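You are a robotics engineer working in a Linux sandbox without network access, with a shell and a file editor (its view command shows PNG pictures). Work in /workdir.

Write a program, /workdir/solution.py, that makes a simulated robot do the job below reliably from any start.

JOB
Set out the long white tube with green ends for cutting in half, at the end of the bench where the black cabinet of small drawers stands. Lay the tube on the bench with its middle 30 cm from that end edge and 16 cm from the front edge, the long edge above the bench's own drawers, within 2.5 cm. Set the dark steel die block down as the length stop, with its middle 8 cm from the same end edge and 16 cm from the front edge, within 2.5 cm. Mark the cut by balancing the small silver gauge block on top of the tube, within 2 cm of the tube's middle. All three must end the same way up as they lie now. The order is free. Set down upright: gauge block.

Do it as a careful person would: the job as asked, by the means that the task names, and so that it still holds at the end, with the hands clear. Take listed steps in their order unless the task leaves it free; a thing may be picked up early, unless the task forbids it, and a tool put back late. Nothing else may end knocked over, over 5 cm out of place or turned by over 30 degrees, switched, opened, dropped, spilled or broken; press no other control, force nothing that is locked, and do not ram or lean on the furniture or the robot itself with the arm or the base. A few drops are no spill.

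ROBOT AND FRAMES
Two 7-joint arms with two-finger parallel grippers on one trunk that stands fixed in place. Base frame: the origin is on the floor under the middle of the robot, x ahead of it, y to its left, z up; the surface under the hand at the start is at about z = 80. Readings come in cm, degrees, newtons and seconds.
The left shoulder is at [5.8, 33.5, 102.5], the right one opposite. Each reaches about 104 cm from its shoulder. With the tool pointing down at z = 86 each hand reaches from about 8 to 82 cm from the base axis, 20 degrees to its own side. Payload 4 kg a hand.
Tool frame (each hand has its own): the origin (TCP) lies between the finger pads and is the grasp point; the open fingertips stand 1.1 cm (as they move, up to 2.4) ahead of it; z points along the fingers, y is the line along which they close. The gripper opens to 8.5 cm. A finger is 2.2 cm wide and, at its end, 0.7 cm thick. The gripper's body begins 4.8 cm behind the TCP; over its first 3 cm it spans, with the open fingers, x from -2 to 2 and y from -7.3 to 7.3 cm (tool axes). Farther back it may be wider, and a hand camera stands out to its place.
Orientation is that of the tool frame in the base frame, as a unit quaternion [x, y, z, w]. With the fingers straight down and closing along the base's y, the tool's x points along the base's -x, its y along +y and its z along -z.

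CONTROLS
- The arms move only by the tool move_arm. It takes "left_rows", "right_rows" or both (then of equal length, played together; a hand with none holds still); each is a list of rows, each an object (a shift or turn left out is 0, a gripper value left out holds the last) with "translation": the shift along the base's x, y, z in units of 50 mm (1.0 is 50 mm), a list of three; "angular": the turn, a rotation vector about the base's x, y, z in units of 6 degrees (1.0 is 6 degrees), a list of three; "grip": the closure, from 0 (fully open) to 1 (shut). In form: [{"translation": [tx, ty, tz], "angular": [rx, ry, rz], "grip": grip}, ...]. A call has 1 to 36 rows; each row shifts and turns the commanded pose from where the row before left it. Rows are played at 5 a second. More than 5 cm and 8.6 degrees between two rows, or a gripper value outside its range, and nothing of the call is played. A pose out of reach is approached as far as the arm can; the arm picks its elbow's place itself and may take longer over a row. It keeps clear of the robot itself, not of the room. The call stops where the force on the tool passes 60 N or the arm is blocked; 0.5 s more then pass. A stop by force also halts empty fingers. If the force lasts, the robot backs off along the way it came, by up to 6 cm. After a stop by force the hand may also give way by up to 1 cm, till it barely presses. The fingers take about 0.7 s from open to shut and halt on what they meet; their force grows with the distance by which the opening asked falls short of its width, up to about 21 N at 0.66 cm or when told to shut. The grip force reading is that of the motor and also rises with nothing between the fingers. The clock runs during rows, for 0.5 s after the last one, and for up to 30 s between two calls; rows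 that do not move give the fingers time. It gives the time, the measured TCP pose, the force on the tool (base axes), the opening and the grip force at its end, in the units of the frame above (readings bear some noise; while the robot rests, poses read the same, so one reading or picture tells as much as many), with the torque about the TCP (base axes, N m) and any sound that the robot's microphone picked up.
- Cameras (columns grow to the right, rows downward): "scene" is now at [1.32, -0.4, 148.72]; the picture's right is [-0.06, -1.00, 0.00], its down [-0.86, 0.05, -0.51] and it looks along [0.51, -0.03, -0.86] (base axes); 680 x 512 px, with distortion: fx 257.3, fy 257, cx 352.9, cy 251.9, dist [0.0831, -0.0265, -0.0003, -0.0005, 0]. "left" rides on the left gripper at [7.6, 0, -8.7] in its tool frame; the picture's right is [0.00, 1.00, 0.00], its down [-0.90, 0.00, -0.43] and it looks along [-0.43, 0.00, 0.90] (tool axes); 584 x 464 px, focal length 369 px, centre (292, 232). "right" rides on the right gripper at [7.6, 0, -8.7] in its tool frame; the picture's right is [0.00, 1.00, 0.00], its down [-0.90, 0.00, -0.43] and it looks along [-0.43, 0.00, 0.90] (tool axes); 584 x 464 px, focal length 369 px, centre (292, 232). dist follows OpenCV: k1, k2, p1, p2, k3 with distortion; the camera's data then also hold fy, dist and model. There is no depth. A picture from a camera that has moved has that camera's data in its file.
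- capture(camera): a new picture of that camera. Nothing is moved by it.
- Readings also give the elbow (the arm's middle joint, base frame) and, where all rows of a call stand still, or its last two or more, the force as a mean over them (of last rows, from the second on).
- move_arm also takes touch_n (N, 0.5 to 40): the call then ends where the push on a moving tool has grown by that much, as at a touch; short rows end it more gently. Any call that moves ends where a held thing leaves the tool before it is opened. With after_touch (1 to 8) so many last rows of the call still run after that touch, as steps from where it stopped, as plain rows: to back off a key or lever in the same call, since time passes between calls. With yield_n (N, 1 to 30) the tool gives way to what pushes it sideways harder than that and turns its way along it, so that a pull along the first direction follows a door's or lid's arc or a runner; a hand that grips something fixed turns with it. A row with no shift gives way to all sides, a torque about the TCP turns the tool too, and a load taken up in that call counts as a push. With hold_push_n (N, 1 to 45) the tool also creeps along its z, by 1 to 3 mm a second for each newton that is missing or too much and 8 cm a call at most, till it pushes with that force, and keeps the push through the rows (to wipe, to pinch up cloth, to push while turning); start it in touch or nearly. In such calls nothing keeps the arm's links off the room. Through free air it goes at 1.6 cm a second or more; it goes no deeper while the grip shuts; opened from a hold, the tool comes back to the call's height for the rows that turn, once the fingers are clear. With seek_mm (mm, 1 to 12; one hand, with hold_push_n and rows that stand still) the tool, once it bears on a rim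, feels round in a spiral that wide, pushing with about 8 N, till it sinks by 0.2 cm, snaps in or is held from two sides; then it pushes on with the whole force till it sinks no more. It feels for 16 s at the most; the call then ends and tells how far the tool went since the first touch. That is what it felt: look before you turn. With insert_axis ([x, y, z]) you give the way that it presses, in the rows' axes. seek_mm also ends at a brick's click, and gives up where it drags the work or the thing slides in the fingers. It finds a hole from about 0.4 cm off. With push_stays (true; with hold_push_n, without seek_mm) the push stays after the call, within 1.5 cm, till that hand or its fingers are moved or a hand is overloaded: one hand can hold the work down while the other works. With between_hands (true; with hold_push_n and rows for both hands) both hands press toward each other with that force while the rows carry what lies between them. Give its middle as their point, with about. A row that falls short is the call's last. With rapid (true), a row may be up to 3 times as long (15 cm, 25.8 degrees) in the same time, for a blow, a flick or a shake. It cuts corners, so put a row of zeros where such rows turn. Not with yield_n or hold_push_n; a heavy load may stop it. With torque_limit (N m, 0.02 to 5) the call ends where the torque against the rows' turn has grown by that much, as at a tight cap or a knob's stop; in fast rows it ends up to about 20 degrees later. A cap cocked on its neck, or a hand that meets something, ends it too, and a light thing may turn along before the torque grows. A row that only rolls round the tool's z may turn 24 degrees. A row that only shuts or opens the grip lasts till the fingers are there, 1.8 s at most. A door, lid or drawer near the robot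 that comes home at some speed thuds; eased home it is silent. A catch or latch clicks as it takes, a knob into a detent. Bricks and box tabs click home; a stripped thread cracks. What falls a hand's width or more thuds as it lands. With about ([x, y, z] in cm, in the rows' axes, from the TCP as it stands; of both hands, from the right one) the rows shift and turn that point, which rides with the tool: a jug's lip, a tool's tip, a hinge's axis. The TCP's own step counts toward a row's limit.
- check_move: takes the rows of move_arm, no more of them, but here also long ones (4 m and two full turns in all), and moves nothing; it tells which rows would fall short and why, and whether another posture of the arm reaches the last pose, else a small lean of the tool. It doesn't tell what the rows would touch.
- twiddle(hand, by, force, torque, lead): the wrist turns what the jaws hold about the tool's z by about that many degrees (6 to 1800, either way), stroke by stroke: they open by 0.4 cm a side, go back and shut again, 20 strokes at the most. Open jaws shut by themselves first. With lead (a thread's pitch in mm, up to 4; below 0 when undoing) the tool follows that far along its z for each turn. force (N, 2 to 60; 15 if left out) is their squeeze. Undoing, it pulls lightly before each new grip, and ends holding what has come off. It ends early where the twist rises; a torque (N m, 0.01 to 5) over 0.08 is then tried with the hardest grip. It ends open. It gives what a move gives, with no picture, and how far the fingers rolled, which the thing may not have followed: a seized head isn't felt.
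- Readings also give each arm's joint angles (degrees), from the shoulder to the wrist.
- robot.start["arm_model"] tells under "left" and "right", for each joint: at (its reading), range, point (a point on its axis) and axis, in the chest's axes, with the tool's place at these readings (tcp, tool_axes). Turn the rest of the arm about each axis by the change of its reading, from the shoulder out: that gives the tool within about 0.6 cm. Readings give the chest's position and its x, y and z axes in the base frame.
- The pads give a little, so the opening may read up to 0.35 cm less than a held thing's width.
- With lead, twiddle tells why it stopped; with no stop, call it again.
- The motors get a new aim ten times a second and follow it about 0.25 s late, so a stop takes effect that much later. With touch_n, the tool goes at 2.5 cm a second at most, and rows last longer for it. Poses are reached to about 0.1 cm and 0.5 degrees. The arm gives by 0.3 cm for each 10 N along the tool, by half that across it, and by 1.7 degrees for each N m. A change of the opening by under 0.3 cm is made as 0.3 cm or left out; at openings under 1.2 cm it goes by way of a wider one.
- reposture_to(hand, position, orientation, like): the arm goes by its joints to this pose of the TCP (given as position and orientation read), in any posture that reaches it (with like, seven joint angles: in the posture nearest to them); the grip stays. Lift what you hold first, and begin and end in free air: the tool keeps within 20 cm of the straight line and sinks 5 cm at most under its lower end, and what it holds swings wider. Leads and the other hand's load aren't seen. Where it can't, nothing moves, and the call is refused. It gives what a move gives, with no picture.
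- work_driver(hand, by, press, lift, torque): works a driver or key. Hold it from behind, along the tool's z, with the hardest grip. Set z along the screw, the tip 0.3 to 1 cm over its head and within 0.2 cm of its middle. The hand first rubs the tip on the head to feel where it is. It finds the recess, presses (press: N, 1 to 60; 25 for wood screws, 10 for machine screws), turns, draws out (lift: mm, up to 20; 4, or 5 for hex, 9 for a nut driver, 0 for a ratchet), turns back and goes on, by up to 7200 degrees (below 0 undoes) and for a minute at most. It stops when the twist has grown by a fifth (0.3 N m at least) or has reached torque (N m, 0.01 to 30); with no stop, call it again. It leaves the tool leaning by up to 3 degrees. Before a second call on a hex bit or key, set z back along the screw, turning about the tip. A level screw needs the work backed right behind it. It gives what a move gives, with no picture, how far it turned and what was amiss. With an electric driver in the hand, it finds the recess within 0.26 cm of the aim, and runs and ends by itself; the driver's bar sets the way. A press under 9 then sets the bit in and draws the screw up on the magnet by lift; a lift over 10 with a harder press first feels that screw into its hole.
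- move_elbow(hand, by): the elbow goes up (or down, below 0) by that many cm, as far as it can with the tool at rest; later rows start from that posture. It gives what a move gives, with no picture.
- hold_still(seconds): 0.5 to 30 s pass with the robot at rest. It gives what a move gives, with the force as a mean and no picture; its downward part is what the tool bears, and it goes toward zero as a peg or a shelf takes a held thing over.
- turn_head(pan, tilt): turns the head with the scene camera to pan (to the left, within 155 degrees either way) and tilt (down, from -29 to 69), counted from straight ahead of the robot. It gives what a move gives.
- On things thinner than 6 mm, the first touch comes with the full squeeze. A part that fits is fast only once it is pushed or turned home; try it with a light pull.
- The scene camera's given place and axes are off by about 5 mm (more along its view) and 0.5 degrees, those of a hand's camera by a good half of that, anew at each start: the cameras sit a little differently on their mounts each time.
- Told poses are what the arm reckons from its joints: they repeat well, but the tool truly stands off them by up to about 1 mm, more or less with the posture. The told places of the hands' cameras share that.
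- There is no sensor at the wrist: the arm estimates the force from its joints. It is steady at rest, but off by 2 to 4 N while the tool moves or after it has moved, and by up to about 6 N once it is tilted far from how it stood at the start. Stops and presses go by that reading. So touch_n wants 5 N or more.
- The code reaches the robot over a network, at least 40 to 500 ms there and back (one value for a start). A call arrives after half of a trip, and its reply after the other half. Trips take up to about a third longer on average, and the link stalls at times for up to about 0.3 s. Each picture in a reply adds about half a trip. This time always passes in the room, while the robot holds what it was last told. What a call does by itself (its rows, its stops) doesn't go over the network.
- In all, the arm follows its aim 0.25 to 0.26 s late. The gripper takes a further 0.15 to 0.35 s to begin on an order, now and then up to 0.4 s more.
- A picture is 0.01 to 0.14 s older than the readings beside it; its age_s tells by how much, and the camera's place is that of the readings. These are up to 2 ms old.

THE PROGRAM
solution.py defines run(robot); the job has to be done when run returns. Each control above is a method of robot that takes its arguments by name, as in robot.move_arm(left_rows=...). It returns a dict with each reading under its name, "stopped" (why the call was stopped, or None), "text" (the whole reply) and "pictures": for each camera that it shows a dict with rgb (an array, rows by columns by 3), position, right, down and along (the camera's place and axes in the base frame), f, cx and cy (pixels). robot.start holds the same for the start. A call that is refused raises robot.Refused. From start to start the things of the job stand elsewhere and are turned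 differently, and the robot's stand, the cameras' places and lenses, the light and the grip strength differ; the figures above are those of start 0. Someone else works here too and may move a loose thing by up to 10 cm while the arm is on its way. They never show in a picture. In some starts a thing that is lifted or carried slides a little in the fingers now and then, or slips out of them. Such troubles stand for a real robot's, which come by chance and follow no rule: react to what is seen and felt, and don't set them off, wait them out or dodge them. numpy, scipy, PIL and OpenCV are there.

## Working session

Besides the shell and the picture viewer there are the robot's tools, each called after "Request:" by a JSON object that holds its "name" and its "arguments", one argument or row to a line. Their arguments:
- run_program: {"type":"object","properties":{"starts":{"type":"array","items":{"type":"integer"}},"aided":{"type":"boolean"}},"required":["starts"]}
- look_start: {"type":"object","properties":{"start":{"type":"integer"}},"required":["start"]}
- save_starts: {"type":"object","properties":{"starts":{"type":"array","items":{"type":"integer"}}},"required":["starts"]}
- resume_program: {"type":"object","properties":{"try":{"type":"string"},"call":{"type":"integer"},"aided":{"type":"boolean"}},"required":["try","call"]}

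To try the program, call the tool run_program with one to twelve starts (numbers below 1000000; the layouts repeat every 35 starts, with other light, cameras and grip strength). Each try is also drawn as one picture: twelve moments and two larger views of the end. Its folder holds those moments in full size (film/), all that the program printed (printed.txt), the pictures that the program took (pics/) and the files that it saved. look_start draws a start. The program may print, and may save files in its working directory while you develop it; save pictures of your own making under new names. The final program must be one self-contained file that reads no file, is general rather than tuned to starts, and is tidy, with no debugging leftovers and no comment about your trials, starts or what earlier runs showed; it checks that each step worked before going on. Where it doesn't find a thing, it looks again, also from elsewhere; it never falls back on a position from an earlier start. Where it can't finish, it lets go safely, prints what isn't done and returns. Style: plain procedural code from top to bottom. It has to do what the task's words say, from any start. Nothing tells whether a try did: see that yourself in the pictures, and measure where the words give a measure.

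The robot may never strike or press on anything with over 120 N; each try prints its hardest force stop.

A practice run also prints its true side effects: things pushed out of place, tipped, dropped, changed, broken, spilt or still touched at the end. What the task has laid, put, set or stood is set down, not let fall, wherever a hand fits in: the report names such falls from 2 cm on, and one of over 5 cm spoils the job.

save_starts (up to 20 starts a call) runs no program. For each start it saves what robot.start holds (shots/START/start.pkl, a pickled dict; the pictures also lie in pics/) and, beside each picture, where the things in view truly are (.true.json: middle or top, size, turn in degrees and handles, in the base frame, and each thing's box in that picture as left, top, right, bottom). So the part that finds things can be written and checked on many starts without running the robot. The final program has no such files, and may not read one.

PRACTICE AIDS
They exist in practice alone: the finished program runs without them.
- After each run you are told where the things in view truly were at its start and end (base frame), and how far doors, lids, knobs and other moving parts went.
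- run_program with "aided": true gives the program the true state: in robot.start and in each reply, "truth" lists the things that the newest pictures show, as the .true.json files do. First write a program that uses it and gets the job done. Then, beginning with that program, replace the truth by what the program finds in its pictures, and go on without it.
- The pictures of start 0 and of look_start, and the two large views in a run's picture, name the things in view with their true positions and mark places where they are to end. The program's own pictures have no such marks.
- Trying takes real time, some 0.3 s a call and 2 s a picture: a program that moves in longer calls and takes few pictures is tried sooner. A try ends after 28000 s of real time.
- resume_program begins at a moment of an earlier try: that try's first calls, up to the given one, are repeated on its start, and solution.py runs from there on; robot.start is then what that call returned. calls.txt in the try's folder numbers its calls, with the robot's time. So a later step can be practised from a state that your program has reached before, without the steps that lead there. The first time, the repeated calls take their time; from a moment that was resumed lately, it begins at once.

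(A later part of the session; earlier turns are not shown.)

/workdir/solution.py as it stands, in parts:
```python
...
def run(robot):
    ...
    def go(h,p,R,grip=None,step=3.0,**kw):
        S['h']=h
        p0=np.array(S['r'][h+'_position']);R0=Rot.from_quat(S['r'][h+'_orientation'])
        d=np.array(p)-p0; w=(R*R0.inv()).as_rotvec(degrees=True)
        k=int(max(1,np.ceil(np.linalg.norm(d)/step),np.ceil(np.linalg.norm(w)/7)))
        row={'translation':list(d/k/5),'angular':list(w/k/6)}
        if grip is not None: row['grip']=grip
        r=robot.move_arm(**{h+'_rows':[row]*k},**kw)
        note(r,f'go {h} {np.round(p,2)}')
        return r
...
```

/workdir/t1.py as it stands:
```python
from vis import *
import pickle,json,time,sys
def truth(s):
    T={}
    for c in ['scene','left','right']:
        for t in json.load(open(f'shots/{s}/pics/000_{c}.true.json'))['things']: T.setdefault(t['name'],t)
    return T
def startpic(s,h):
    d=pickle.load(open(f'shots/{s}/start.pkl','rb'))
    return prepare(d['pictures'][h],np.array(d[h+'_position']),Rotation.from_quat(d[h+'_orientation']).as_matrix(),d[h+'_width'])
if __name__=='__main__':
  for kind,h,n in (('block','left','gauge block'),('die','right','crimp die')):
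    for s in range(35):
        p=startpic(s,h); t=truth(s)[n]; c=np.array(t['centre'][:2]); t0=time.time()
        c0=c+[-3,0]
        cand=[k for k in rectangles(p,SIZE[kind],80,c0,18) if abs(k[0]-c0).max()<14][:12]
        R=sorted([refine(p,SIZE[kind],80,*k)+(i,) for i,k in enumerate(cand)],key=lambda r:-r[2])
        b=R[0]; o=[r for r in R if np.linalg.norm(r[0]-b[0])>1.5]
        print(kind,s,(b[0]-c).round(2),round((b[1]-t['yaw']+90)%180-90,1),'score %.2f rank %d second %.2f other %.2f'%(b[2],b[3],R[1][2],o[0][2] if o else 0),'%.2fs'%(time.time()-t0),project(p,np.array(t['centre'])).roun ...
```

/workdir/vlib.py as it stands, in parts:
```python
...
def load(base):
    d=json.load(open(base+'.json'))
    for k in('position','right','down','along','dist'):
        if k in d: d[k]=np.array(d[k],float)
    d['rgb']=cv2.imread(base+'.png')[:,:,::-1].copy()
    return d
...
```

```bash
cd /workdir; cat > core.py <<'E'
"""Sets out a tube for cutting: the tube, a die as the length stop, a gauge block as the cut mark.

Lengths are in cm and angles in degrees. A pose is (xy, yaw) in the base frame, yaw being the
direction of a thing's long side. Bench places are (from the front edge, from the end edge).
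"""
import cv2
import numpy as np
from scipy.spatial.transform import Rotation

BENCH_Z = 80.0
SIZE = {"tube": (27.2, 2.2, 1.4), "die": (6.0, 4.0, 1.6), "block": (3.5, 1.8, 2.0)}  # die: its base
HEIGHT = {"tube": 1.4, "die": 3.8, "block": 2.0}
PLUG_SPAN = 26.2  # between the middles of the tube's green ends
GOAL = {"tube": (16.0, 30.0), "die": (16.0, 8.0)}
GOAL_TOLERANCE = 1.4
SEARCH_PLACES = [(26, 16), (26, 50), (34, 30), (14, 16), (14, 44), (38, 12), (38, 52), (22, 32), (22, 64)]

SIDE = {"left": 1, "right": -1}
SHOULDER = {"left": np.array([5.8, 33.5]), "right": np.array([5.8, -33.5])}
REACH = 67.0  # from the shoulder, with the tool pointing down
FULL_OPEN = 8.5
GRASP_Z = BENCH_Z + 2.7  # shut fingertips stay 0.3 above the bench
HOVER_Z = BENCH_Z + 8.5
VIEW_Z = BENCH_Z + 23.0
CABINET_ROOM = 11.0  # what the upright hand needs in front of the cabinet
CARRY_GAP = 0.9
TOUCH_N = 6.0


class Unfinished(Exception):
    """The job cannot be carried on."""


# ---------------------------------------------------------------- geometry

def heading(yaw):
    return np.array([np.cos(np.radians(yaw)), np.sin(np.radians(yaw))])


def frame(yaw):
    return np.array([heading(yaw), heading(yaw + 90)])


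def wrap(angle, period):
    return (angle + period / 2) % period - period / 2


def lifted(xy, z):
    xy = np.asarray(xy, float)
    return np.concatenate([xy, np.full(xy.shape[:-1] + (1,), z)], -1)


def grid(centre, half_x, half_y, step):
    xs = np.linspace(-half_x, half_x, int(round(2 * half_x / step)) + 1)
    ys = np.linspace(-half_y, half_y, int(round(2 * half_y / step)) + 1)
    return np.stack(np.meshgrid(xs, ys, indexing="ij"), -1) + centre


def distance_to(points, size, pose):
    """Distance of each point from a rectangle."""
    local = np.abs((points - pose[0]) @ frame(pose[1]).T) - np.array(size[:2]) / 2
    return np.linalg.norm(np.maximum(local, 0), axis=-1)


def gap(size, pose, other_size, other_pose):
    """Room between two rectangles."""
    points = grid((0, 0), size[0] / 2, size[1] / 2, 0.4) @ frame(pose[1]) + pose[0]
    return distance_to(points, other_size, other_pose).min()


def from_bench(job, place):
    return job["corner"] + np.asarray(place, float) @ frame(job["turn"])


def to_bench(job, xy):
    return (xy - job["corner"]) @ frame(job["turn"]).T


# ---------------------------------------------------------------- pictures

def project(pic, points):
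    d = points - pic["position"]
    depth = np.maximum(d @ pic["along"], 1e-3)
    x, y = d @ pic["right"] / depth, d @ pic["down"] / depth
    if "dist" in pic:
        k1, k2, p1, p2, k3 = pic["dist"]
        r = np.minimum(x * x + y * y, 3.0)
        gain = 1 + r * (k1 + r * (k2 + r * k3))
        x, y = (x * gain + 2 * p1 * x * y + p2 * (r + 2 * x * x),
                y * gain + 2 * p2 * x * y + p1 * (r + 2 * y * y))
    return np.stack([pic["cx"] + pic["f"] * x, pic["cy"] + pic.get("fy", pic["f"]) * y], -1)


def sample(pic, layer, points):
    """A layer of the picture at a two-dimensional array of points in space; 0 outside it."""
    uv = np.clip(project(pic, points), -50, 5000).astype(np.float32)
    return cv2.remap(pic[layer], uv[..., 0], uv[..., 1], cv2.INTER_LINEAR)


def prepare(pic, fingers=()):
    """Adds layers: colour, brightness, what the fingers leave free, and the slope of sharp edges."""
    pic = dict(pic)
    pic["colour"] = cv2.GaussianBlur(np.asarray(pic["rgb"], np.float32), (0, 0), 0.7)
    pic["grey"] = np.asarray(pic["rgb"], np.float32).mean(2)
    pic["free"] = np.zeros(pic["grey"].shape, np.float32)
    pic["free"][3:-3, 3:-3] = 1
    for corners in fingers:
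        cv2.fillConvexPoly(pic["free"], cv2.convexHull(project(pic, corners).astype(np.int32)), 0)
    level = np.log(pic["grey"] + 25)
    sharp = cv2.GaussianBlur(level, (0, 0), 0.9) - cv2.GaussianBlur(level, (0, 0), 2.5)
    slope = np.dstack([cv2.Sobel(sharp, cv2.CV_32F, 1, 0), cv2.Sobel(sharp, cv2.CV_32F, 0, 1)]) / 8
    pic["slope"] = slope * pic["free"][..., None]
    return pic


def look(job, camera):
    pic = job["robot"].capture(camera=camera)["pictures"][camera]
    if camera == "scene":
        return prepare(pic)
    axes = tool_rotation(job, camera).as_matrix()
    half = job["state"][camera + "_width"] / 2
    boxes = [((half - 0.3, half + 1.4), (-3.0, 2.7 - 0.066 * half ** 2)), ((half - 0.3, 7.6), (-5.0, -1.5))]
    fingers = [np.array([[x, side * y, z] for x in (-1.5, 1.5) for y in ys for z in zs]) @ axes.T + tcp(job, camera)
               for side in (-1, 1) for ys, zs in boxes]
    return prepare(pic, fingers)


def spot_corner(pic, centre, half, step):
    """Where the white top's front and right edges meet, and the bench's turn, against the green floor."""
    cells = grid(centre, half, half, step)
    red, green, blue = np.moveaxis(sample(pic, "colour", lifted(cells, BENCH_Z)), -1, 0)
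    floor = (green > 1.3 * red + 3) & (green > 1.1 * blue)
    top = (red > 0.75 * green) & (blue > 0.7 * green) & (red > 0.4 * np.percentile(red, 98)) & (red > 40)
    front = cells[4:-4][floor[:-8] & top[8:]]
    end = cells[:, 4:-4][floor[:, :-8] & top[:, 8:]]
    if min(len(front), len(end)) == 0:
        return None
    best = None
    for turn in np.arange(-25, 25.1, 0.25):
        counts, offsets = [], []
        for points, normal in ((front, heading(turn)), (end, heading(turn + 90))):
            along = np.sort(points @ normal)
            inside = np.searchsorted(along, along + 7 * step) - np.arange(len(along))
            first = inside.argmax()
            counts.append(inside[first])
            offsets.append(along[first:first + inside[first]].mean())
        if best is None or sum(counts) > sum(best[0]):
            best = counts, offsets, turn
    counts, offsets, turn = best
    if min(counts) < 400:
        return None
    return np.array(offsets) @ frame(turn), turn


def spot_cabinet(job, pic, across, half):
    """How far from the front edge the cabinet's black foot lies, around this distance from the end edge."""
    places = grid((50, across), 20, half, 0.1)
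    points = lifted(from_bench(job, places), BENCH_Z)
    grey, free = sample(pic, "grey", points), sample(pic, "free", points) > 0.99
    if not free.any():
        return None
    dark = (free & (grey < 0.3 * np.percentile(grey[free], 90))).sum(1)
    rows = np.flatnonzero((dark > 0.7 * free.sum(1)) & (dark > 100))
    return places[rows[0], 0, 0] if len(rows) else None


def on_work_area(job, xy):
    place = to_bench(job, xy)
    return (place[..., 0] > 0.3) & (place[..., 0] < job["cabinet"] - 0.5) & (place[..., 1] > 0.3) & (place[..., 1] < 80)


def spot_plugs(job, pic):
    """The middles of small green things on the bench."""
    step = 0.1
    cells = grid(from_bench(job, (30, 38)), 32, 42, step)
    points = lifted(cells, BENCH_Z + HEIGHT["tube"] / 2)
    red, green, blue = np.moveaxis(sample(pic, "colour", points), -1, 0)
    hidden = sample(pic, "free", points) < 0.99
    mask = (green > 1.45 * red + 8) & (green > 1.1 * blue) & (green > 45) & on_work_area(job, cells)
    count, labels, stats, _ = cv2.connectedComponentsWithStats(mask.astype(np.uint8))
    plugs = []
    for label in range(1, count):
        if 0.8 < stats[label, cv2.CC_STAT_AREA] * step ** 2 < 10 and stats[label, 2:4].max() * step < 5:
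            blob = labels == label
            if hidden[blob].mean() < 0.1:
                plugs.append(cells[blob].mean(0))
    return plugs


def spot_tube(job, pic):
    plugs = spot_plugs(job, pic)
    pairs = [(abs(np.linalg.norm(a - b) - PLUG_SPAN), a, b) for i, a in enumerate(plugs) for b in plugs[:i]]
    misfit, a, b = min(pairs, key=lambda pair: pair[0], default=(np.inf, None, None))
    if misfit > 1.8:
        return None
    return (a + b) / 2, np.degrees(np.arctan2(*(b - a)[::-1]))


def saturate(strength):
    return strength / (strength + 0.008)


def rectangles(pic, size, floor, centre, radius):
    """Poses at which the top face of a box may lie, the likeliest first."""
    step = 0.1
    length, width, height = size
    cells = grid(centre, radius + length, radius + length, step)
    points = lifted(cells, floor + height)
    slope, pixels = sample(pic, "slope", points), project(pic, points)
    ways = [project(pic, points + shift) - pixels for shift in ([step, 0, 0], [0, step, 0])]
    slope = np.dstack([(slope * way).sum(-1) / (np.linalg.norm(way, axis=-1) + 1e-9) for way in ways])
    best, best_yaw = np.zeros(slope.shape[:2]), np.zeros(slope.shape[:2])
    for yaw in range(0, 180, 5):
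        score = 0.0
        for turn, extent, offset in ((yaw, length, width / 2), (yaw + 90, width, length / 2)):
            along, normal = frame(turn)
            reach = int(0.42 * extent / step)
            kernel = np.zeros((2 * reach + 1, 2 * reach + 1), np.float32)
            for t in range(-reach, reach + 1):
                kernel[tuple(np.round(reach + t * along).astype(int))] += 1 / (2 * reach + 1)
            line = saturate(np.abs(cv2.filter2D((slope @ normal).astype(np.float32), -1, kernel)))
            line = cv2.dilate(line, np.ones((2, 2), np.uint8))
            shift = np.round(normal * offset / step).astype(int)
            score = score + (np.roll(line, shift, (0, 1)) + np.roll(line, -shift, (0, 1))) / 4
        best_yaw[score > best] = yaw
        best = np.maximum(best, score)
    peak = (best == cv2.dilate(best, np.ones((7, 7), np.uint8))) & (best > 0.3)
    peak &= np.abs(cells - centre).max(-1) <= radius
    order = np.argsort(-best[peak])
    return list(zip(cells[peak][order], best_yaw[peak][order]))


def edge_score(pic, size, floor, centres, yaw):
    """How well the visible edges of a box at each of these centres lie on sharp edges, from 0 to 1."""
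    length, width, height = size
    a, b = heading(yaw) * length / 2, heading(yaw + 90) * width / 2
    corners = [a + b, b - a, -a - b, a - b]
    middle = centres.mean(0)
    scores, weights = [], []
    for p, q in zip(corners, corners[1:] + corners[:1]):
        eye = pic["position"] - lifted(middle + (p + q) / 2, floor)
        edges = [(floor + height, 1.0)]
        if eye[:2] @ (p + q) / np.linalg.norm(p + q) * height / eye[2] > 0.25:
            edges.append((floor, 0.4))
        line = p + np.linspace(0.08, 0.92, int(np.linalg.norm(q - p) / 0.15))[:, None] * (q - p)
        for z, weight in edges:
            ends = project(pic, lifted(middle + np.array([p, q]), z))
            normal = (ends[1] - ends[0])[::-1] * [1, -1]
            across = sample(pic, "slope", lifted(centres[:, None] + line, z)) @ (normal / np.linalg.norm(normal))
            scores.append(saturate(np.mean([np.abs(half.mean(1)) for half in np.array_split(across, 2, 1)], 0)))
            weights.append(weight)
    return np.average(scores, 0, weights)


def fit_box(pic, size, floor, pose):
    xy, yaw = pose
    for reach, step, turns in ((0.3, 0.075, (-6, -3, 0, 3, 6)), (0.06, 0.03, (-2, -1, 0, 1, 2))):
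        centres = grid(xy, reach, reach, step).reshape(-1, 2)
        scores = np.array([edge_score(pic, size, floor, centres, yaw + turn) for turn in turns])
        i, j = np.unravel_index(scores.argmax(), scores.shape)
        xy, yaw = centres[j], yaw + turns[i]
    return scores.max(), (xy, yaw)


def looks_right(pic, kind, floor, pose):
    """Both steel things are grey, and the die is darker than what lies around it."""
    length, width, height = SIZE[kind]
    face = grid((0, 0), length / 2 - 0.2, width / 2 - 0.2, 0.2) @ frame(pose[1])
    points = lifted(face + pose[0], floor + height)
    colour = sample(pic, "colour", points).reshape(-1, 3)
    if sample(pic, "free", points).mean() < 0.85 or np.mean(np.ptp(colour, axis=1) > 0.3 * colour.max(1) + 12) > 0.15:
        return False
    around = sample(pic, "grey", lifted(2.5 * face + pose[0], floor))
    return kind != "die" or np.median(colour) < 0.8 * np.percentile(around, 75)


def spot_box(job, pic, kind, centre, radius, floor=BENCH_Z):
    others = [(SIZE[name], pose) for name, pose in job["seen"].items() if name != kind and floor == BENCH_Z]
    if kind == "die":
        others = []
    fits = []
    for pose in rectangles(pic, SIZE[kind], floor, centre, radius):
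        clear = all(distance_to(pose[0], *other) > 0.5 for other in others)
        if clear and on_work_area(job, pose[0]) and looks_right(pic, kind, floor, pose):
            fits.append(fit_box(pic, SIZE[kind], floor, pose))
            if len(fits) == 8:
                break
    score, pose = max(fits, key=lambda fit: fit[0], default=(0, None))
    job["score"] = score  # DEV
    return pose if score > (0.76 if kind == "die" else 0.6) else None


def spot(job, pic, kind, centre, radius):
    return spot_tube(job, pic) if kind == "tube" else spot_box(job, pic, kind, centre, radius)


# ---------------------------------------------------------------- arms

def tcp(job, hand):
    return np.array(job["state"][hand + "_position"], float)


def tool_rotation(job, hand):
    return Rotation.from_quat(job["state"][hand + "_orientation"])


def attitude(job, hand):
    """The tool's yaw and its forward lean. At yaw 0 it closes along y, its camera toward the robot."""
    _, y, z = tool_rotation(job, hand).as_matrix().T
    middle = 90 * SIDE[hand]
    yaw = middle + wrap(np.degrees(np.arctan2(-y[0], y[1])) - middle, 360)
    return yaw, np.degrees(np.arctan2(z[:2] @ heading(yaw), -z[2]))


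def wrist_yaw(hand, yaw):
    """Of the two tool yaws that close along the same line, the one within the wrist's range."""
    middle = 75 * SIDE[hand]
    return middle + wrap(yaw - middle, 180)


def follow(job, hand, path, opening=None, **options):
    """Plays a path of (x, y, z, yaw, lean), one entry a row. Tells whether it ran to its end."""
    position, rotation = tcp(job, hand), tool_rotation(job, hand)
    rows = []
    for x, y, z, yaw, lean in path:
        target = Rotation.from_euler("yz", [180 - lean, yaw], degrees=True)
        row = {"translation": ((np.array([x, y, z]) - position) / 5).tolist(),
               "angular": ((target * rotation.inv()).as_rotvec(degrees=True) / 6).tolist()}
        if opening is not None:
            row["grip"] = 1 - opening / FULL_OPEN
        rows.append(row)
        position, rotation = np.array([x, y, z]), target
    for first in range(0, len(rows), 36):
        job["state"] = job["robot"].move_arm(**{hand + "_rows": rows[first:first + 36]}, **options)
        if job["state"]["stopped"]:
            return False
    return np.linalg.norm(tcp(job, hand) - position) < 0.7


def move(job, hand, position, yaw, lean=0.0, opening=None, pace=3.5, **options):
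    """A straight move, at most pace cm a row."""
    start, end = np.array([*tcp(job, hand), *attitude(job, hand)]), np.array([*position, yaw, lean])
    count = int(max(np.linalg.norm((end - start)[:3]) / pace, np.linalg.norm((end - start)[3:]) / 7)) + 1
    return follow(job, hand, np.linspace(start, end, count + 1)[1:], opening, **options)


def shift_height(job, hand, z, **options):
    yaw, lean = attitude(job, hand)
    return move(job, hand, lifted(tcp(job, hand)[:2], z), yaw, lean, **options)


def set_opening(job, hand, opening):
    job["state"] = job["robot"].move_arm(**{hand + "_rows": [{"grip": 1 - opening / FULL_OPEN}]})
    return job["state"][hand + "_width"]


def rise(job, hand):
    if tcp(job, hand)[2] < HOVER_Z - 1 and not shift_height(job, hand, HOVER_Z, pace=1.5):
        raise Unfinished(f"the {hand} hand cannot rise")


def park(job, hand):
    place = np.array([36, 42 * SIDE[hand], BENCH_Z + 28])
    if np.linalg.norm(tcp(job, hand) - place) > 2:
        rise(job, hand)
        if not move(job, hand, place, 30 * SIDE[hand], opening=FULL_OPEN):
            raise Unfinished(f"the {hand} hand cannot get out of the way")


def travel(job, hand, position, yaw, lean=0.0):
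    """Takes an empty hand somewhere above the things, with the other hand out of its way."""
    park(job, "left" if hand == "right" else "right")
    rise(job, hand)
    return move(job, hand, position, yaw, lean, FULL_OPEN)


def hand_for(xy):
    return "left" if xy[1] > 3 else "right"


def view(job, xy, hand=None):
    """A hand camera's picture of this place from well above, leaning where the place is far or near the cabinet."""
    hand = hand or hand_for(xy)
    far = to_bench(job, xy)[0] > job["cabinet"] - 16 or np.linalg.norm(xy - SHOULDER[hand]) > REACH - 6
    lean, back = (15, 12) if far else (0, 2)
    travel(job, hand, lifted(xy - back * heading(job["turn"]), VIEW_Z), job["turn"], lean)
    return look(job, hand)


# ---------------------------------------------------------------- finding things

def measure_bench(job):
    """Finds the bench's corner and the cabinet with the head, then measures the corner from close by."""
    park(job, "left")
    park(job, "right")
    for pan, tilt in ((0, 58), (-20, 52), (15, 65)):
        job["state"] = job["robot"].turn_head(pan=pan, tilt=tilt)
        pic = look(job, "scene")
        found = spot_corner(pic, (60, 0), 55, 0.25)
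        if found:
            job["corner"], job["turn"] = found
            job["cabinet"] = spot_cabinet(job, pic, 30, 14)
            if job["cabinet"]:
                break
    else:
        raise Unfinished("the end of the bench with the cabinet was not found")
    for place, z in (((13, 12), VIEW_Z), ((11, 18), VIEW_Z + 6), ((14, 8), VIEW_Z - 4)):
        travel(job, "right", lifted(from_bench(job, place), z), job["turn"], -18)
        found = spot_corner(look(job, "right"), job["corner"] + 12, 22, 0.1)
        if found and np.linalg.norm(found[0] - job["corner"]) < 4:
            job["cabinet"] -= to_bench(job, found[0])[0]
            job["corner"] = found[0]
            return
    raise Unfinished("the bench's edges could not be measured")


def find(job, kind):
    """Looks for a thing where it was last seen, then all over this end of the bench."""
    places = [from_bench(job, place) for place in SEARCH_PLACES]
    if kind in job["seen"]:
        last = job["seen"][kind][0]
        places = [last] + sorted(places, key=lambda xy: np.linalg.norm(xy - last))
    elif kind == "block":
        places = places[1:] + places[:1]
    for xy in places:
        pose = spot(job, view(job, xy), kind, xy, 16)
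        if pose:
            job["seen"][kind] = pose
            return pose
    raise Unfinished(f"the {kind} was not found")


# ---------------------------------------------------------------- handling

def others(job, kind):
    return {name: pose for name, pose in job["seen"].items() if name != kind}


def plan_grasp(job, hand, kind):
    """Picks a grasp whose fingers have room: its place, the tool's yaw, and the thing's width there."""
    xy, yaw = job["seen"][kind]
    length, width, _ = SIZE[kind]
    choices = [(yaw, width, shift) for shift in (0, 0.2 * length, -0.2 * length)]
    if kind != "tube":
        choices += [(yaw + 90, length, shift) for shift in (0, 0.3 * width, -0.3 * width)]
    plans = []
    for turn, across, shift in choices:
        place = xy + shift * heading(turn)
        sweep = (2.2, min(across + 2.4, FULL_OPEN) + 1.6)
        room = min([gap(sweep, (place, turn), SIZE[name], pose) for name, pose in others(job, kind).items()] + [0.5])
        plans.append((room, place, wrist_yaw(hand, turn), across))
    return max(plans, key=lambda plan: plan[0])[1:]


def within_reach(job, hand, xy):
    return (to_bench(job, xy)[0] < job["cabinet"] - CABINET_ROOM) and np.linalg.norm(xy - SHOULDER[hand]) < REACH


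def draw_tube_forward(job, hand):
    """Slides the tube away from the cabinet with the open fingertips, to where it can be gripped."""
    lean = 25
    xy, yaw = job["seen"]["tube"]
    yaw = wrap(yaw - 90, 180)
    travel(job, hand, lifted(xy - 6 * heading(yaw), HOVER_Z + 2), yaw, lean)
    pic = look(job, hand)
    pose = spot_tube(job, pic)
    if pose is None:
        return
    job["seen"]["tube"] = pose
    if np.linalg.norm(pose[0] - xy) > 2.5:
        return
    xy, yaw = pose[0], wrap(pose[1] - 90, 180)
    place = to_bench(job, xy)
    job["cabinet"] = spot_cabinet(job, pic, np.clip(place[1], 22, 38), 10) or job["cabinet"]
    ahead = heading(yaw)
    pull = next((d for d in range(30) if within_reach(job, hand, xy - d * ahead)), 15) + 2.5
    behind = np.clip(job["cabinet"] - place[0] - 2.9, 0.0, 2.4)  # of the fingertips' lower edge
    hook = lifted(xy + (behind + 0.55) * ahead, BENCH_Z + 1.95)
    way_in = lifted(np.sin(np.radians(lean)) * ahead, -np.cos(np.radians(lean)))
    if not move(job, hand, hook - 3 * way_in, yaw, lean, pace=1.5):
        return
    hooked = move(job, hand, hook, yaw, lean, pace=0.3, touch_n=TOUCH_N)
    options = {"touch_n": 15} if hooked else {"hold_push_n": TOUCH_N}
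    move(job, hand, tcp(job, hand) - lifted((pull + hooked) * ahead, 0), yaw, lean, pace=0.5, **options)
    move(job, hand, tcp(job, hand) + lifted(0.5 * ahead, 0) - 4 * way_in, yaw, lean, pace=1.0)
    job["seen"]["tube"] = (xy - pull * ahead, pose[1])


def hover_over_tube(job, hand):
    """Measures the tube from close by, turns the hand across it, and checks that it still lies there."""
    xy, yaw = job["seen"]["tube"]
    travel(job, hand, lifted(xy, HOVER_Z + 4), wrap(yaw - 90, 180))
    pose = spot_tube(job, look(job, hand))
    if pose is None:
        return None
    job["seen"]["tube"] = pose
    place, yaw, across = plan_grasp(job, hand, "tube")
    if not within_reach(job, hand, pose[0]) or not travel(job, hand, lifted(place, HOVER_Z), yaw):
        return None
    far_end = pose[0] + PLUG_SPAN / 2 * heading(yaw)
    misses = [np.abs(frame(yaw) @ (plug - far_end)) for plug in spot_plugs(job, look(job, hand))]
    return (place, yaw, across) if any(along < 1.8 and aside < 1.0 for along, aside in misses) else None


def hover_over_box(job, hand, kind):
    """Goes over the die or the block till a close look agrees with the look before."""
    for _ in range(4):
        before = job["seen"][kind]
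        place, yaw, _ = plan_grasp(job, hand, kind)
        if not travel(job, hand, lifted(place, HOVER_Z), yaw):
            return None
        pose = spot_box(job, look(job, hand), kind, before[0], 11)
        if pose is None:
            return None
        job["seen"][kind] = pose
        grasp = plan_grasp(job, hand, kind)
        if np.linalg.norm(pose[0] - before[0]) < 1.2 and abs(wrap(grasp[1] - yaw, 180)) < 12:
            return grasp[0], yaw + wrap(grasp[1] - yaw, 180), grasp[2]
    return None


def let_go(job, hand, across):
    set_opening(job, hand, min(across + 2.0, FULL_OPEN))
    job["holding"] = None
    rise(job, hand)


def pick(job, hand, kind, floor):
    """Closes the hand on the thing. Gives the width of the grasp, or None if it does not hold the thing."""
    grasp = hover_over_tube(job, hand) if kind == "tube" else hover_over_box(job, hand, kind)
    if grasp is None:
        return None
    place, yaw, across = grasp
    opening = min(across + 2.4, FULL_OPEN)
    z = GRASP_Z + floor - BENCH_Z
    path = np.linspace([*place, tcp(job, hand)[2] - 0.5, yaw, 0], [*place, z, yaw, 0], 12)
    start = np.array([*tcp(job, hand), *attitude(job, hand)])
    path[:4] += (start - path[0]) * np.array([[0.75], [0.5], [0.25], [0]]) * [1, 1, 0, 1, 1]
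    if not follow(job, hand, path, opening, touch_n=TOUCH_N) and tcp(job, hand)[2] > z + 0.3:
        rise(job, hand)
        return None
    width = set_opening(job, hand, 0)
    if not across - 0.5 < width < across + 0.35:
        let_go(job, hand, across)
        return None
    job["holding"] = hand
    return across


def carry_path(job, hand, kind, goal, turn):
    """A straight, low way to the goal that rises over whatever lies in between."""
    xy, yaw = job["seen"][kind]
    start, tool_yaw = tcp(job, hand), attitude(job, hand)[0]
    count = int(max(np.linalg.norm(goal - xy) / 0.8, abs(turn) / 4, 4))
    shares = np.linspace(0, 1, count + 1)
    poses = [(xy + share * (goal - xy), yaw + share * turn) for share in shares]
    size = np.array(SIZE[kind]) + [0.6, 2.0, 0]
    needed = np.array([max([HEIGHT[name] for name, other in others(job, kind).items()
                            if gap(size, pose, SIZE[name], other) < 1.2] + [0]) for pose in poses])
    steps = np.abs(np.arange(count + 1)[:, None] - np.arange(count + 1))
    heights = GRASP_Z + CARRY_GAP + (needed - 0.5 * np.maximum(steps - 1, 0)).max(1)
    offset = frame(yaw) @ (start[:2] - xy)
    path = [[*(pose[0] + offset @ frame(pose[1])), z, tool_yaw + share * turn, 0]
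            for pose, z, share in zip(poses, heights, shares)]
    lift = np.linspace([*start, tool_yaw, 0], path[0], int(abs(heights[0] - start[2]) / 0.4) + 2)
    return np.vstack([lift[1:-1], path])


def lower(job, hand, floor):
    """Lowers the held thing till it bears. Gives how far above the expected height that was."""
    z = GRASP_Z + floor - BENCH_Z
    for _ in range(3):
        before = tcp(job, hand)[2]
        shift_height(job, hand, z - 0.3, pace=0.15, touch_n=TOUCH_N)
        if tcp(job, hand)[2] < z + 0.25 or before - tcp(job, hand)[2] < 0.15:
            break
    return tcp(job, hand)[2] - z


def transfer(job, kind, goal, squared_to, period, floor=BENCH_Z):
    """One attempt to move a thing to the goal, the hand ending turned to squared_to give or take a period."""
    hand = hand_for((job["seen"][kind][0] + goal) / 2)
    if kind == "tube" and not within_reach(job, hand, job["seen"]["tube"][0]):
        draw_tube_forward(job, hand)
        return False
    across = pick(job, hand, kind, BENCH_Z)
    if across is None:
        return False
    xy, yaw = job["seen"][kind]
    tool_yaw = attitude(job, hand)[0]
    xy = xy - (xy - tcp(job, hand)[:2]) @ heading(tool_yaw + 90) * heading(tool_yaw + 90)  # the jaws centre it
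    job["seen"][kind] = (xy, tool_yaw + 90 * round((yaw - tool_yaw) / 90))
    final_yaw = tool_yaw + wrap(squared_to - tool_yaw, period)
    if final_yaw * SIDE[hand] < -30:
        final_yaw += period * SIDE[hand]
    arrived = follow(job, hand, carry_path(job, hand, kind, goal, final_yaw - tool_yaw))
    held = job["state"][hand + "_width"] > across - 0.6
    if held:
        lower(job, hand, floor if arrived else BENCH_Z)
        held = job["state"][hand + "_width"] > across - 0.6
    offset = frame(tool_yaw) @ (xy - job.pop("gripped_at", xy))
    turned = attitude(job, hand)[0] - tool_yaw
    job["seen"][kind] = (goal if arrived else tcp(job, hand)[:2], job["seen"][kind][1] + turned)
    job["released"][kind] = (tcp(job, hand)[:2], attitude(job, hand)[0]) if arrived and held else None
    let_go(job, hand, across)
    return arrived and held


# ---------------------------------------------------------------- the job

def set_out(job, kind):
    """Brings the die or the tube to its place. Tells whether it lay there already."""
    goal = from_bench(job, GOAL[kind])
    for attempt in range(9):
        xy, yaw = find(job, kind)
        if np.linalg.norm(xy - goal) < GOAL_TOLERANCE and job["released"].get(kind):
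            return attempt == 0
        transfer(job, kind, goal, job["turn"] + 90, 180 if kind == "tube" else 90)
    raise Unfinished(f"the {kind} could not be set in its place")


def block_is_on_tube(job):
    xy, yaw = job["seen"]["tube"]
    travel(job, "left", lifted(xy, HOVER_Z + 2), wrist_yaw("left", yaw))
    pose = spot_box(job, look(job, "left"), "block", xy, 3, BENCH_Z + HEIGHT["tube"])
    return pose is not None and np.linalg.norm(pose[0] - xy) < 1.5


def mark_cut(job):
    for attempt in range(7):
        if job["released"].get("block") and block_is_on_tube(job):
            return attempt == 0
        find(job, "block")
        xy, yaw = job["released"]["tube"]
        goal = xy + (job["seen"]["tube"][0] - xy) @ heading(yaw) * heading(yaw)
        transfer(job, "block", goal, yaw, 180, BENCH_Z + HEIGHT["tube"])
    raise Unfinished("the block could not be balanced on the tube")


def run(robot):
    job = {"robot": robot, "state": robot.start, "seen": {}, "released": {}, "holding": None}
    measure_bench(job)
    for kind in ("die", "tube", "block"):
        find(job, kind)
    for _ in range(3):
        if all([set_out(job, "die"), set_out(job, "tube"), mark_cut(job)]):
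            break
    park(job, "left")
    park(job, "right")
    print("Done.")
E
cat > devtail.py <<'E'


# ================= development logging
import pickle as _pk
_run = run
_NAMES = {"tube": "shipping tube", "die": "crimp die", "block": "gauge block"}
_T = {}
_N = [0]
class _Proxy:
    def __init__(s, r):
        s._r = r; s.start = r.start; s.Refused = r.Refused; s._note(r.start); s.last = r.start
    def _note(s, rep):
        for t in rep.get("truth") or []:
            if t["name"] in _NAMES.values():
                o = _T.get(t["name"])
                if o is None or o["centre"] != t["centre"] or o["yaw"] != t["yaw"]:
                    print("   TRUE", t["name"], t["centre"], t["yaw"], "tilt", t.get("tilt"), t.get("foot_top_z"))
            _T[t["name"]] = t
    def __getattr__(s, name):
        def f(**kw):
            rep = getattr(s._r, name)(**kw); _N[0] += 1
            if name == "move_arm":
                h = "left" if "left_rows" in kw else "right"
                print(f"#{_N[0]} t={rep['time']} {h} n={len(kw[h+'_rows'])}", {k: v for k, v in kw.items() if 'rows' not in k} or '', rep[h+"_position"], "w", rep[h+"_width"], "gf", rep[h+"_grip_force"], "F", rep[h+"_ft_force"], rep["stopped"] or "", [ (k,v) for k,v in rep.items() if 'sound' in k or 'heard' in k or 'short' in k] or '')
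            s._note(rep)
            if "time" in rep: s.last = rep
            if name == "capture":
                c = kw["camera"]; p = dict(rep["pictures"][c]); p["rgb"] = cv2.imencode(".png", p["rgb"])[1]
                _pk.dump({"pic": p, "cam": c, "state": {k: v for k, v in s.last.items() if k not in ("pictures", "truth")}, "truth": {k: v for k, v in _T.items() if 'drawer' not in k}, "fresh": [t["name"] for t in rep.get("truth") or []]}, open(f"cap_{_N[0]:03d}.pkl", "wb"))
            return rep
        return f
def _err(kind, pose):
    t = _T.get(_NAMES[kind])
    if pose is None: return "None"
    s = f"{np.round(pose[0], 2)} {pose[1]:.1f}"
    return s + (f" err {np.round(pose[0] - t['centre'][:2], 2)} {wrap(pose[1] - t['yaw'], 180):.1f}" if t else "")
def _wrapf(name, show):
    g = globals()[name]
    def f(*a, **k):
        r = g(*a, **k); print(f"  >#{_N[0]} {name}", show(a, r)); return r
    globals()[name] = f
_wrapf("spot_box", lambda a, r: f"{a[2]} {_err(a[2], r)} score {a[0].get('score', 0):.2f}")
_wrapf("spot_tube", lambda a, r: _err("tube", r))
for _n in ("spot_corner", "spot_cabinet", "lower", "transfer", "pick", "block_is_on_tube"):
    if _n in globals(): _wrapf(_n, lambda a, r: r)
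def run(robot):
    _run(_Proxy(robot))
E
cat > mk.sh <<'E'
cat core.py devtail.py > solution.py
E
sh mk.sh
cat > t3.py <<'E'
from core import *
import pickle,json,time
from t1 import truth
for s in range(35):
    d=pickle.load(open(f'shots/{s}/start.pkl','rb')); p=prepare(d['pictures']['scene']); t0=time.time()
    f=spot_corner(p,(60,0),55,0.25)
    job={'corner':f[0],'turn':f[1]}
    cab=spot_cabinet(job,p,30,14)
    print(s,f[0].round(1),(wrap(f[0],5)).round(1),f[1],cab,round(time.time()-t0,2))
E
python3 t3.py
```

```text
0 [ 18.4 -24.6] [-1.6  0.4] -0.25 54.1 0.06
1 [ 24.7 -30.4] [-0.3 -0.4] -0.25 55.5 0.04
2 [ 24.2 -30. ] [-0.8  0. ] 0.0 54.5 0.04
3 [ 23.4 -25.2] [-1.6 -0.2] 0.25 54.900000000000006 0.04
4 [ 29.3 -24.5] [-0.7  0.5] 0.0 56.400000000000006 0.04
5 [ 24.4 -35.6] [-0.6 -0.6] 0.25 55.400000000000006 0.04
6 [ 25.6 -24.4] [0.6 0.6] -0.25 56.0 0.04
7 [ 20.5 -30.7] [ 0.5 -0.7] 0.5 56.1 0.04
8 [ 29.1 -30.8] [-0.9 -0.8] 0.25 56.3 0.04
9 [ 24.1 -35. ] [-0.9 -0. ] 0.25 55.1 0.04
10 [ 19.3 -29. ] [-0.7  1. ] 0.5 54.6 0.04
11 [ 20.  -34.1] [0.  0.9] 0.25 54.5 0.04
12 [ 19.2 -25. ] [-0.8  0. ] 0.25 55.6 0.04
13 [ 19.  -30.3] [-1.  -0.3] 0.25 55.0 0.04
14 [ 24.9 -30.9] [-0.1 -0.9] 0.25 55.6 0.04
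15 [ 20.1 -35.7] [ 0.1 -0.7] -0.25 55.5 0.04
16 [ 24.2 -26. ] [-0.8 -1. ] -0.25 55.3 0.04
17 [ 29.1 -30.5] [-0.9 -0.5] 0.0 54.6 0.04
18 [ 24.5 -36.4] [-0.5 -1.4] 0.0 None 0.04
19 [ 18.7 -34.2] [-1.3  0.8] 0.0 54.6 0.04
20 [ 23.9 -29.8] [-1.1  0.2] 0.25 55.7 0.04
21 [ 19.7 -25.2] [-0.3 -0.2] -0.25 55.900000000000006 0.04
22 [ 24.3 -29.1] [-0.7  0.9] 0.25 54.5 0.04
23 [ 29.  -36.1] [-1.  -1.1] 0.25 55.5 0.04
24 [ 23.9 -29.9] [-1.1  0.1] -0.25 55.1 0.04
25 [ 24.8 -30.1] [-0.2 -0.1] 0.25 55.6 0.04
26 [ 24.1 -30.6] [-0.9 -0.6] 0.25 55.400000000000006 0.04
27 [ 24.5 -24.5] [-0.5  0.5] 0.75 55.0 0.04
28 [ 25.1 -29.6] [0.1 0.4] 0.75 54.400000000000006 0.04
29 [ 24.7 -29.8] [-0.3  0.2] 0.25 55.400000000000006 0.03
30 [ 25.  -24.7] [0.  0.3] 0.0 54.900000000000006 0.04
31 [ 24.7 -29.4] [-0.3  0.6] 0.25 55.7 0.04
32 [ 19.3 -25.1] [-0.7 -0.1] 0.25 55.2 0.04
33 [ 19.2 -35.5] [-0.8 -0.5] -0.25 56.2 0.04
34 [ 24.3 -24.6] [-0.7  0.4] -0.25 55.7 0.04
```

Request:
{"name": "run_program", "arguments": {
  "starts": [0,22],
  "aided": true
}}

```text
start 0: the program ran to its end; ended at 164 s after 66 calls; force stops 0; side effects: none; picture: runs/006_start0/film.png
truly, at the start (base frame, cm): shipping tube middle [59.8, 0.7, 80.7], turned 90.0 degrees; tool bench top [55.5, 85.0, 80.0], turned 90.0 degrees; crimp die middle [48.3, -17.3, 81.9], turned -102.0 degrees; gauge block middle [45.6, 25.9, 81.0], turned -49.0 degrees; top right small parts cabinet drawer middle [81.5, -9.5, 104.8], slid to 0.0 (shut 0.0, open 12.5); second right small parts cabinet drawer middle [81.5, -9.5, 97.5], slid to 0.0 (shut 0.0, open 12.5); top left small parts cabinet drawer middle [81.5, 19.6, 104.8], slid to 0.0 (shut 0.0, open 12.5); rag middle [55.1, 44.5, 80.2], its own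 corners [[65.8, 41.8, 80.1], [65.7, 41.9, 80.3], [46.2, 38.7, 80.3], [46.1, 38.5, 80.1]], 59% lying open; second left small parts cabinet drawer middle [81.5, 19.6, 97.5], slid to 0.0 (shut 0.0, open 12.5); third right small parts cabinet drawer middle [81.5, -9.5, 90.2], slid to 0.0 (shut 0.0, open 12.5); oil can middle [75.0, 35.1, 89.3], turned -90.0 degrees; top second small parts cabinet drawer middle [81.5, 9.9, 104.8], slid to 0.0 (shut 0.0, open 12.5); top third small parts cabinet drawer middle [81.5, 0.2, 104.8], slid to 0.0 (shut 0.0, open 12.5); third left small parts cabinet drawer middle [81.5, 19.6, 90.2], slid to 0.0 (shut 0.0, open 12.5); second third small parts cabinet drawer middle [81.5, 0.2, 97.5], slid to 0.0 (shut 0.0, open 12.5); second second small parts cabinet drawer middle [81.5, 9.9, 97.5], slid to 0.0 (shut 0.0, open 12.5)
truly, at the end (base frame, cm): shipping tube middle [36.0, 5.2, 80.7], turned 90.0 degrees; tool bench top [55.5, 85.0, 80.0], turned 90.0 degrees; crimp die middle [36.0, -16.7, 81.9], turned -90.0 degrees; gauge block middle [36.2, 5.2, 82.4], turned -90.0 degrees; tweezers middle [32.9, 55.0, 80.5], turned -90.0 degrees; demagnetiser run button middle [57.2, 55.8, 86.8], slid to -0.0 (shut 0.0, open 0.4); rag middle [55.1, 44.5, 80.2], its own corners [[65.8, 41.8, 80.1], [65.7, 41.9, 80.3], [46.2, 38.7, 80.3], [46.1, 38.5, 80.1]], 59% lying open; press punch middle [39.0, 74.7, 80.9], turned -90.0 degrees
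truly, parts that move: top right small parts cabinet drawer slides from 0 (shut) to 125 (open) mm: 0 at the start, 0 to 0 on the way, 0 at the end; second right small parts cabinet drawer slides from 0 (shut) to 125 (open) mm: 0 at the start, 0 to 0 on the way, 0 at the end; top left small parts cabinet drawer slides from 0 (shut) to 125 (open) mm: 0 at the start, 0 to 0 on the way, 0 at the end; second left small parts cabinet drawer slides from 0 (shut) to 125 (open) mm: 0 at the start, 0 to 0 on the way, 0 at the end; third right small parts cabinet drawer slides from 0 (shut) to 125 (open) mm: 0 at the start, 0 to 0 on the way, 0 at the end; top second small parts cabinet drawer slides from 0 (shut) to 125 (open) mm: 0 at the start, 0 to 0 on the way, 0 at the end; top third small parts cabinet drawer slides from 0 (shut) to 125 (open) mm: 0 at the start, 0 to 0 on the way, 0 at the end; third left small parts cabinet drawer slides from 0 (shut) to 125 (open) mm: 0 at the start, 0 to 0 on the way, 0 at the end
 lower -0.07999999999998408
#42 t=105.2 left n=1  [35.99, 5.35, 82.62] w 4.2 gf 0.3 F [-0.7, -0.8, -2.1]  
#43 t=107.0 left n=4  [35.99, 5.34, 88.38] w 4.2 gf 0.0 F [-1.1, -1.0, 0.0]  
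  >#43 transfer True
#44 t=110.5 left n=13  [34.03, 5.4, 102.87] w 8.53 gf 0.1 F [-1.0, -0.9, -0.4]  
  >#45 spot_tube [36.38  5.38] -90.0 err [0.38 0.18] 0.0
#46 t=113.7 left n=7  [43.99, 25.98, 103.05] w 8.53 gf 0.0 F [-1.5, -1.1, -0.5]  
  >#47 spot_box block [45.96 26.01] 130.0 err [0.36 0.11] -1.0 score 0.77
#48 t=119.7 left n=19  [45.85, 25.95, 88.37] w 8.53 gf 0.0 F [-0.7, -0.4, -0.7]  
  >#49 spot_box block [45.32 26.2 ] 132.0 err [-0.28  0.3 ] 1.0 score 0.81
#50 t=124.2 left n=12 {'touch_n': 6.0} [45.3, 26.17, 82.67] w 4.25 gf 0.2 F [-1.5, -0.7, 0.0]  
#51 t=126.0 left n=1  [45.34, 26.18, 82.71] w 1.8 gf 20.6 F [-1.4, -0.5, 0.1]  
   TRUE gauge block [45.6, 25.9, 81.0] -47.0 tilt 0 [80.0, 82.0]
  >#51 pick 1.8
#52 t=133.2 left n=31  [36.09, 5.5, 85.02] w 1.8 gf 20.6 F [-1.3, -1.4, -2.5]  
   TRUE gauge block [36.1, 5.2, 83.3] -90.0 tilt 0 [82.3, 84.3]
#53 t=136.2 left n=9 {'touch_n': 6.0} [36.15, 5.5, 84.12] w 1.8 gf 20.8 F [-1.2, -0.2, 0.5] stopped in row 9 (left hand): the force on the tool changed by as much as was asked; the commanded pose now lies on the row's line, as far along as the tool got 
   TRUE gauge block [36.2, 5.2, 82.4] -90.0 tilt 0 [81.4, 83.4]
  >#53 lower 0.01999999999998181
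#54 t=137.7 left n=1  [36.16, 5.5, 84.12] w 3.85 gf 0.1 F [-1.2, -0.4, 0.2]  
#55 t=139.3 left n=3  [36.16, 5.51, 88.53] w 3.85 gf 0.0 F [-1.6, -0.4, -1.2]  
  >#55 transfer True
#56 t=141.0 left n=1  [36.32, 5.37, 90.46] w 8.53 gf 0.1 F [-1.5, -1.5, -0.7]  
  >#57 spot_box block [36.18  5.55] 91.0 err [-0.02  0.35] 1.0 score 0.89
  >#57 block_is_on_tube True
#58 t=145.4 left n=12  [35.94, 41.97, 107.92] w 8.53 gf 0.0 F [-1.3, -1.0, -1.9]  
#59 t=148.2 right n=8  [34.0, -16.37, 102.98] w 8.53 gf 0.0 F [-0.9, 0.5, 0.9]  
  >#60 spot_box die [ 36.14 -16.37] 93.0 err [0.14 0.33] 3.0 score 0.89
#61 t=152.0 right n=8  [36.04, -42.07, 108.1] w 8.53 gf 0.0 F [0.2, -2.0, -0.3]  
#62 t=155.3 left n=11  [34.36, 5.31, 102.98] w 8.53 gf 0.1 F [-1.2, -0.6, -0.4]  
  >#63 spot_tube [36.41  5.38] -90.0 err [0.41 0.18] 0.0
#64 t=159.7 left n=13  [36.57, 5.46, 90.5] w 8.53 gf 0.0 F [-1.4, -0.2, -0.8]  
  >#65 spot_box block [36.03  5.55] 91.0 err [-0.17  0.35] 1.0 score 0.87
  >#65 block_is_on_tube True
#66 t=164.2 left n=12  [35.92, 41.98, 108.06] w 8.53 gf 0.1 F [-0.6, -0.8, -0.5]  
Done.

start 22: the program crashed; ended at 287 s after 146 calls; force stops 0; side effects: none; picture: runs/006_start22/film.png
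truly, at the start (base frame, cm): shipping tube middle [74.1, -5.5, 80.7], turned 90.0 degrees; tool bench top [60.5, 80.0, 80.0], turned 90.0 degrees; crimp die middle [53.6, -25.7, 81.9], turned -36.0 degrees; gauge block middle [52.8, 22.5, 81.0], turned 41.0 degrees; rag middle [60.1, 39.5, 80.2], its own corners [[70.8, 36.8, 80.1], [70.7, 36.9, 80.3], [51.2, 33.7, 80.3], [51.1, 33.5, 80.1]], 59% lying open; oil can middle [80.0, 30.1, 89.3], turned -90.0 degrees; top left small parts cabinet drawer middle [86.5, 14.6, 104.8], slid to 0.0 (shut 0.0, open 12.5); second left small parts cabinet drawer middle [86.5, 14.6, 97.5], slid to 0.0 (shut 0.0, open 12.5); third left small parts cabinet drawer middle [86.5, 14.6, 90.2], slid to 0.0 (shut 0.0, open 12.5); top second small parts cabinet drawer middle [86.5, 4.9, 104.8], slid to 0.0 (shut 0.0, open 12.5); second second small parts cabinet drawer middle [86.5, 4.9, 97.5], slid to 0.0 (shut 0.0, open 12.5); demagnetiser run button middle [62.2, 50.8, 86.8], slid to -0.0 (shut 0.0, open 0.4); third second small parts cabinet drawer middle [86.5, 4.9, 90.2], slid to 0.0 (shut 0.0, open 12.5); bottom left small parts cabinet drawer middle [86.5, 14.6, 82.9], slid to 0.0 (shut 0.0, open 12.5); tweezers middle [41.0, 50.0, 80.5], turned -90.0 degrees; top third small parts cabinet drawer middle [86.5, -4.8, 104.8], slid to 0.0 (shut 0.0, open 12.5)
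truly, at the end (base frame, cm): shipping tube middle [38.9, -0.2, 80.7], turned 97.0 degrees; crimp die middle [42.0, -22.0, 81.9], turned -1.0 degrees; gauge block middle [41.0, 1.2, 81.0], turned 90.0 degrees; tool bench upper drawer middle [44.4, -3.0, 64.1], slid to 0.0 (shut 0.0, open 33.6); tweezers middle [41.0, 50.0, 80.5], turned -90.0 degrees; demagnetiser run button middle [62.2, 50.8, 86.8], slid to -0.0 (shut 0.0, open 0.4); rag middle [60.1, 39.5, 80.2], its own corners [[70.8, 36.8, 80.1], [70.7, 36.9, 80.3], [51.2, 33.7, 80.3], [51.1, 33.5, 80.1]], 59% lying open; tool bench lower drawer middle [44.4, -3.0, 51.8], slid to 0.0 (shut 0.0, open 33.6); press punch middle [44.0, 69.7, 80.9], turned -90.0 degrees; demagnetiser power switch middle [61.7, 71.8, 86.2], turned to 0.0 degrees (shut 0.0, open 90.0)
truly, parts that move: top left small parts cabinet drawer slides from 0 (shut) to 125 (open) mm: 0 at the start, 0 to 0 on the way, 0 at the end; second left small parts cabinet drawer slides from 0 (shut) to 125 (open) mm: 0 at the start, 0 to 0 on the way, 0 at the end; third left small parts cabinet drawer slides from 0 (shut) to 125 (open) mm: 0 at the start, 0 to 0 on the way, 0 at the end; top second small parts cabinet drawer slides from 0 (shut) to 125 (open) mm: 0 at the start, 0 to 0 on the way, 0 at the end; second second small parts cabinet drawer slides from 0 (shut) to 125 (open) mm: 0 at the start, 0 to 0 on the way, 0 at the end; demagnetiser run button slides from 0 (shut) to 4 (open) mm: -0 at the start, -0 to -0 on the way, -0 at the end; third second small parts cabinet drawer slides from 0 (shut) to 125 (open) mm: 0 at the start, 0 to 0 on the way, 0 at the end; bottom left small parts cabinet drawer slides from 0 (shut) to 125 (open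) mm: 0 at the start, 0 to 0 on the way, 0 at the end
, -0.7, -0.4]  
  >#120 spot_tube [38.79 -0.2 ] 97.7 err [-0.11  0.  ] 0.7
#121 t=245.8 right n=13  [38.17, 5.2, 88.65] w 8.51 gf 0.0 F [-0.1, -1.7, -0.3]  
  >#122 pick None
  >#122 transfer False
#123 t=249.8 right n=12  [36.68, -0.15, 102.99] w 8.51 gf 0.1 F [-0.1, -0.3, -0.9]  
  >#124 spot_tube [38.77 -0.23] 97.6 err [-0.13 -0.03] 0.6
#125 t=252.1 right n=4  [38.72, -0.23, 92.47] w 8.51 gf 0.0 F [-1.3, -0.5, -0.5]  
  >#126 spot_tube [38.83 -0.16] 97.6 err [-0.07  0.04] 0.6
#127 t=256.1 right n=13  [38.05, 5.22, 88.45] w 8.51 gf 0.2 F [-0.2, -1.5, 0.3]  
  >#128 pick None
  >#128 transfer False
#129 t=259.9 right n=12  [36.92, -0.22, 103.03] w 8.51 gf 0.2 F [-1.1, -0.2, -1.3]  
  >#130 spot_tube [38.81 -0.2 ] 97.6 err [-0.09 -0.  ] 0.6
#131 t=262.3 right n=4  [38.74, -0.24, 92.44] w 8.51 gf 0.1 F [0.1, -0.4, 0.8]  
  >#132 spot_tube [38.79 -0.18] 97.7 err [-0.11  0.02] 0.7
#133 t=266.3 right n=13  [38.16, 5.28, 88.63] w 8.51 gf 0.0 F [-1.2, -1.6, -0.7]  
  >#134 pick None
  >#134 transfer False
#135 t=270.2 right n=12  [36.87, -0.21, 103.0] w 8.51 gf 0.1 F [0.1, -0.1, -1.3]  
  >#136 spot_tube [38.81 -0.22] 97.6 err [-0.09 -0.02] 0.6
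#137 t=272.4 right n=4  [38.66, -0.13, 92.5] w 8.51 gf 0.1 F [-0.7, -0.4, 2.1]  
  >#138 spot_tube [38.81 -0.17] 97.6 err [-0.09  0.03] 0.6
#139 t=276.5 right n=13  [38.18, 5.21, 88.46] w 8.51 gf 0.0 F [0.6, -2.5, 0.7]  
  >#140 pick None
  >#140 transfer False
#141 t=280.5 right n=12  [36.89, -0.17, 102.99] w 8.51 gf 0.0 F [1.1, -0.9, -0.8]  
  >#142 spot_tube [38.78 -0.24] 97.6 err [-0.12 -0.04] 0.6
#143 t=282.7 right n=4  [38.69, -0.28, 92.46] w 8.51 gf 0.0 F [1.1, -1.0, 1.2]  
  >#144 spot_tube [38.82 -0.16] 97.6 err [-0.08  0.04] 0.6
#145 t=286.7 right n=13  [38.11, 5.18, 88.58] w 8.51 gf 0.2 F [0.4, -1.9, -0.1]  
  >#146 pick None
  >#146 transfer False
Traceback (most recent call last):
  File "solution.py", line 697, in run
    _run(_Proxy(robot))
    ~~~~^^^^^^^^^^^^^^^
  File "solution.py", line 646, in run
    if all([set_out(job, "die"), set_out(job, "tube"), mark_cut(job)]):
                                 ~~~~~~~^^^^^^^^^^^^^
  File "solution.py", line 619, in set_out
    raise Unfinished(f"the {kind} could not be set in its place")
<run_path>.Unfinished: the tube could not be set in its place
```

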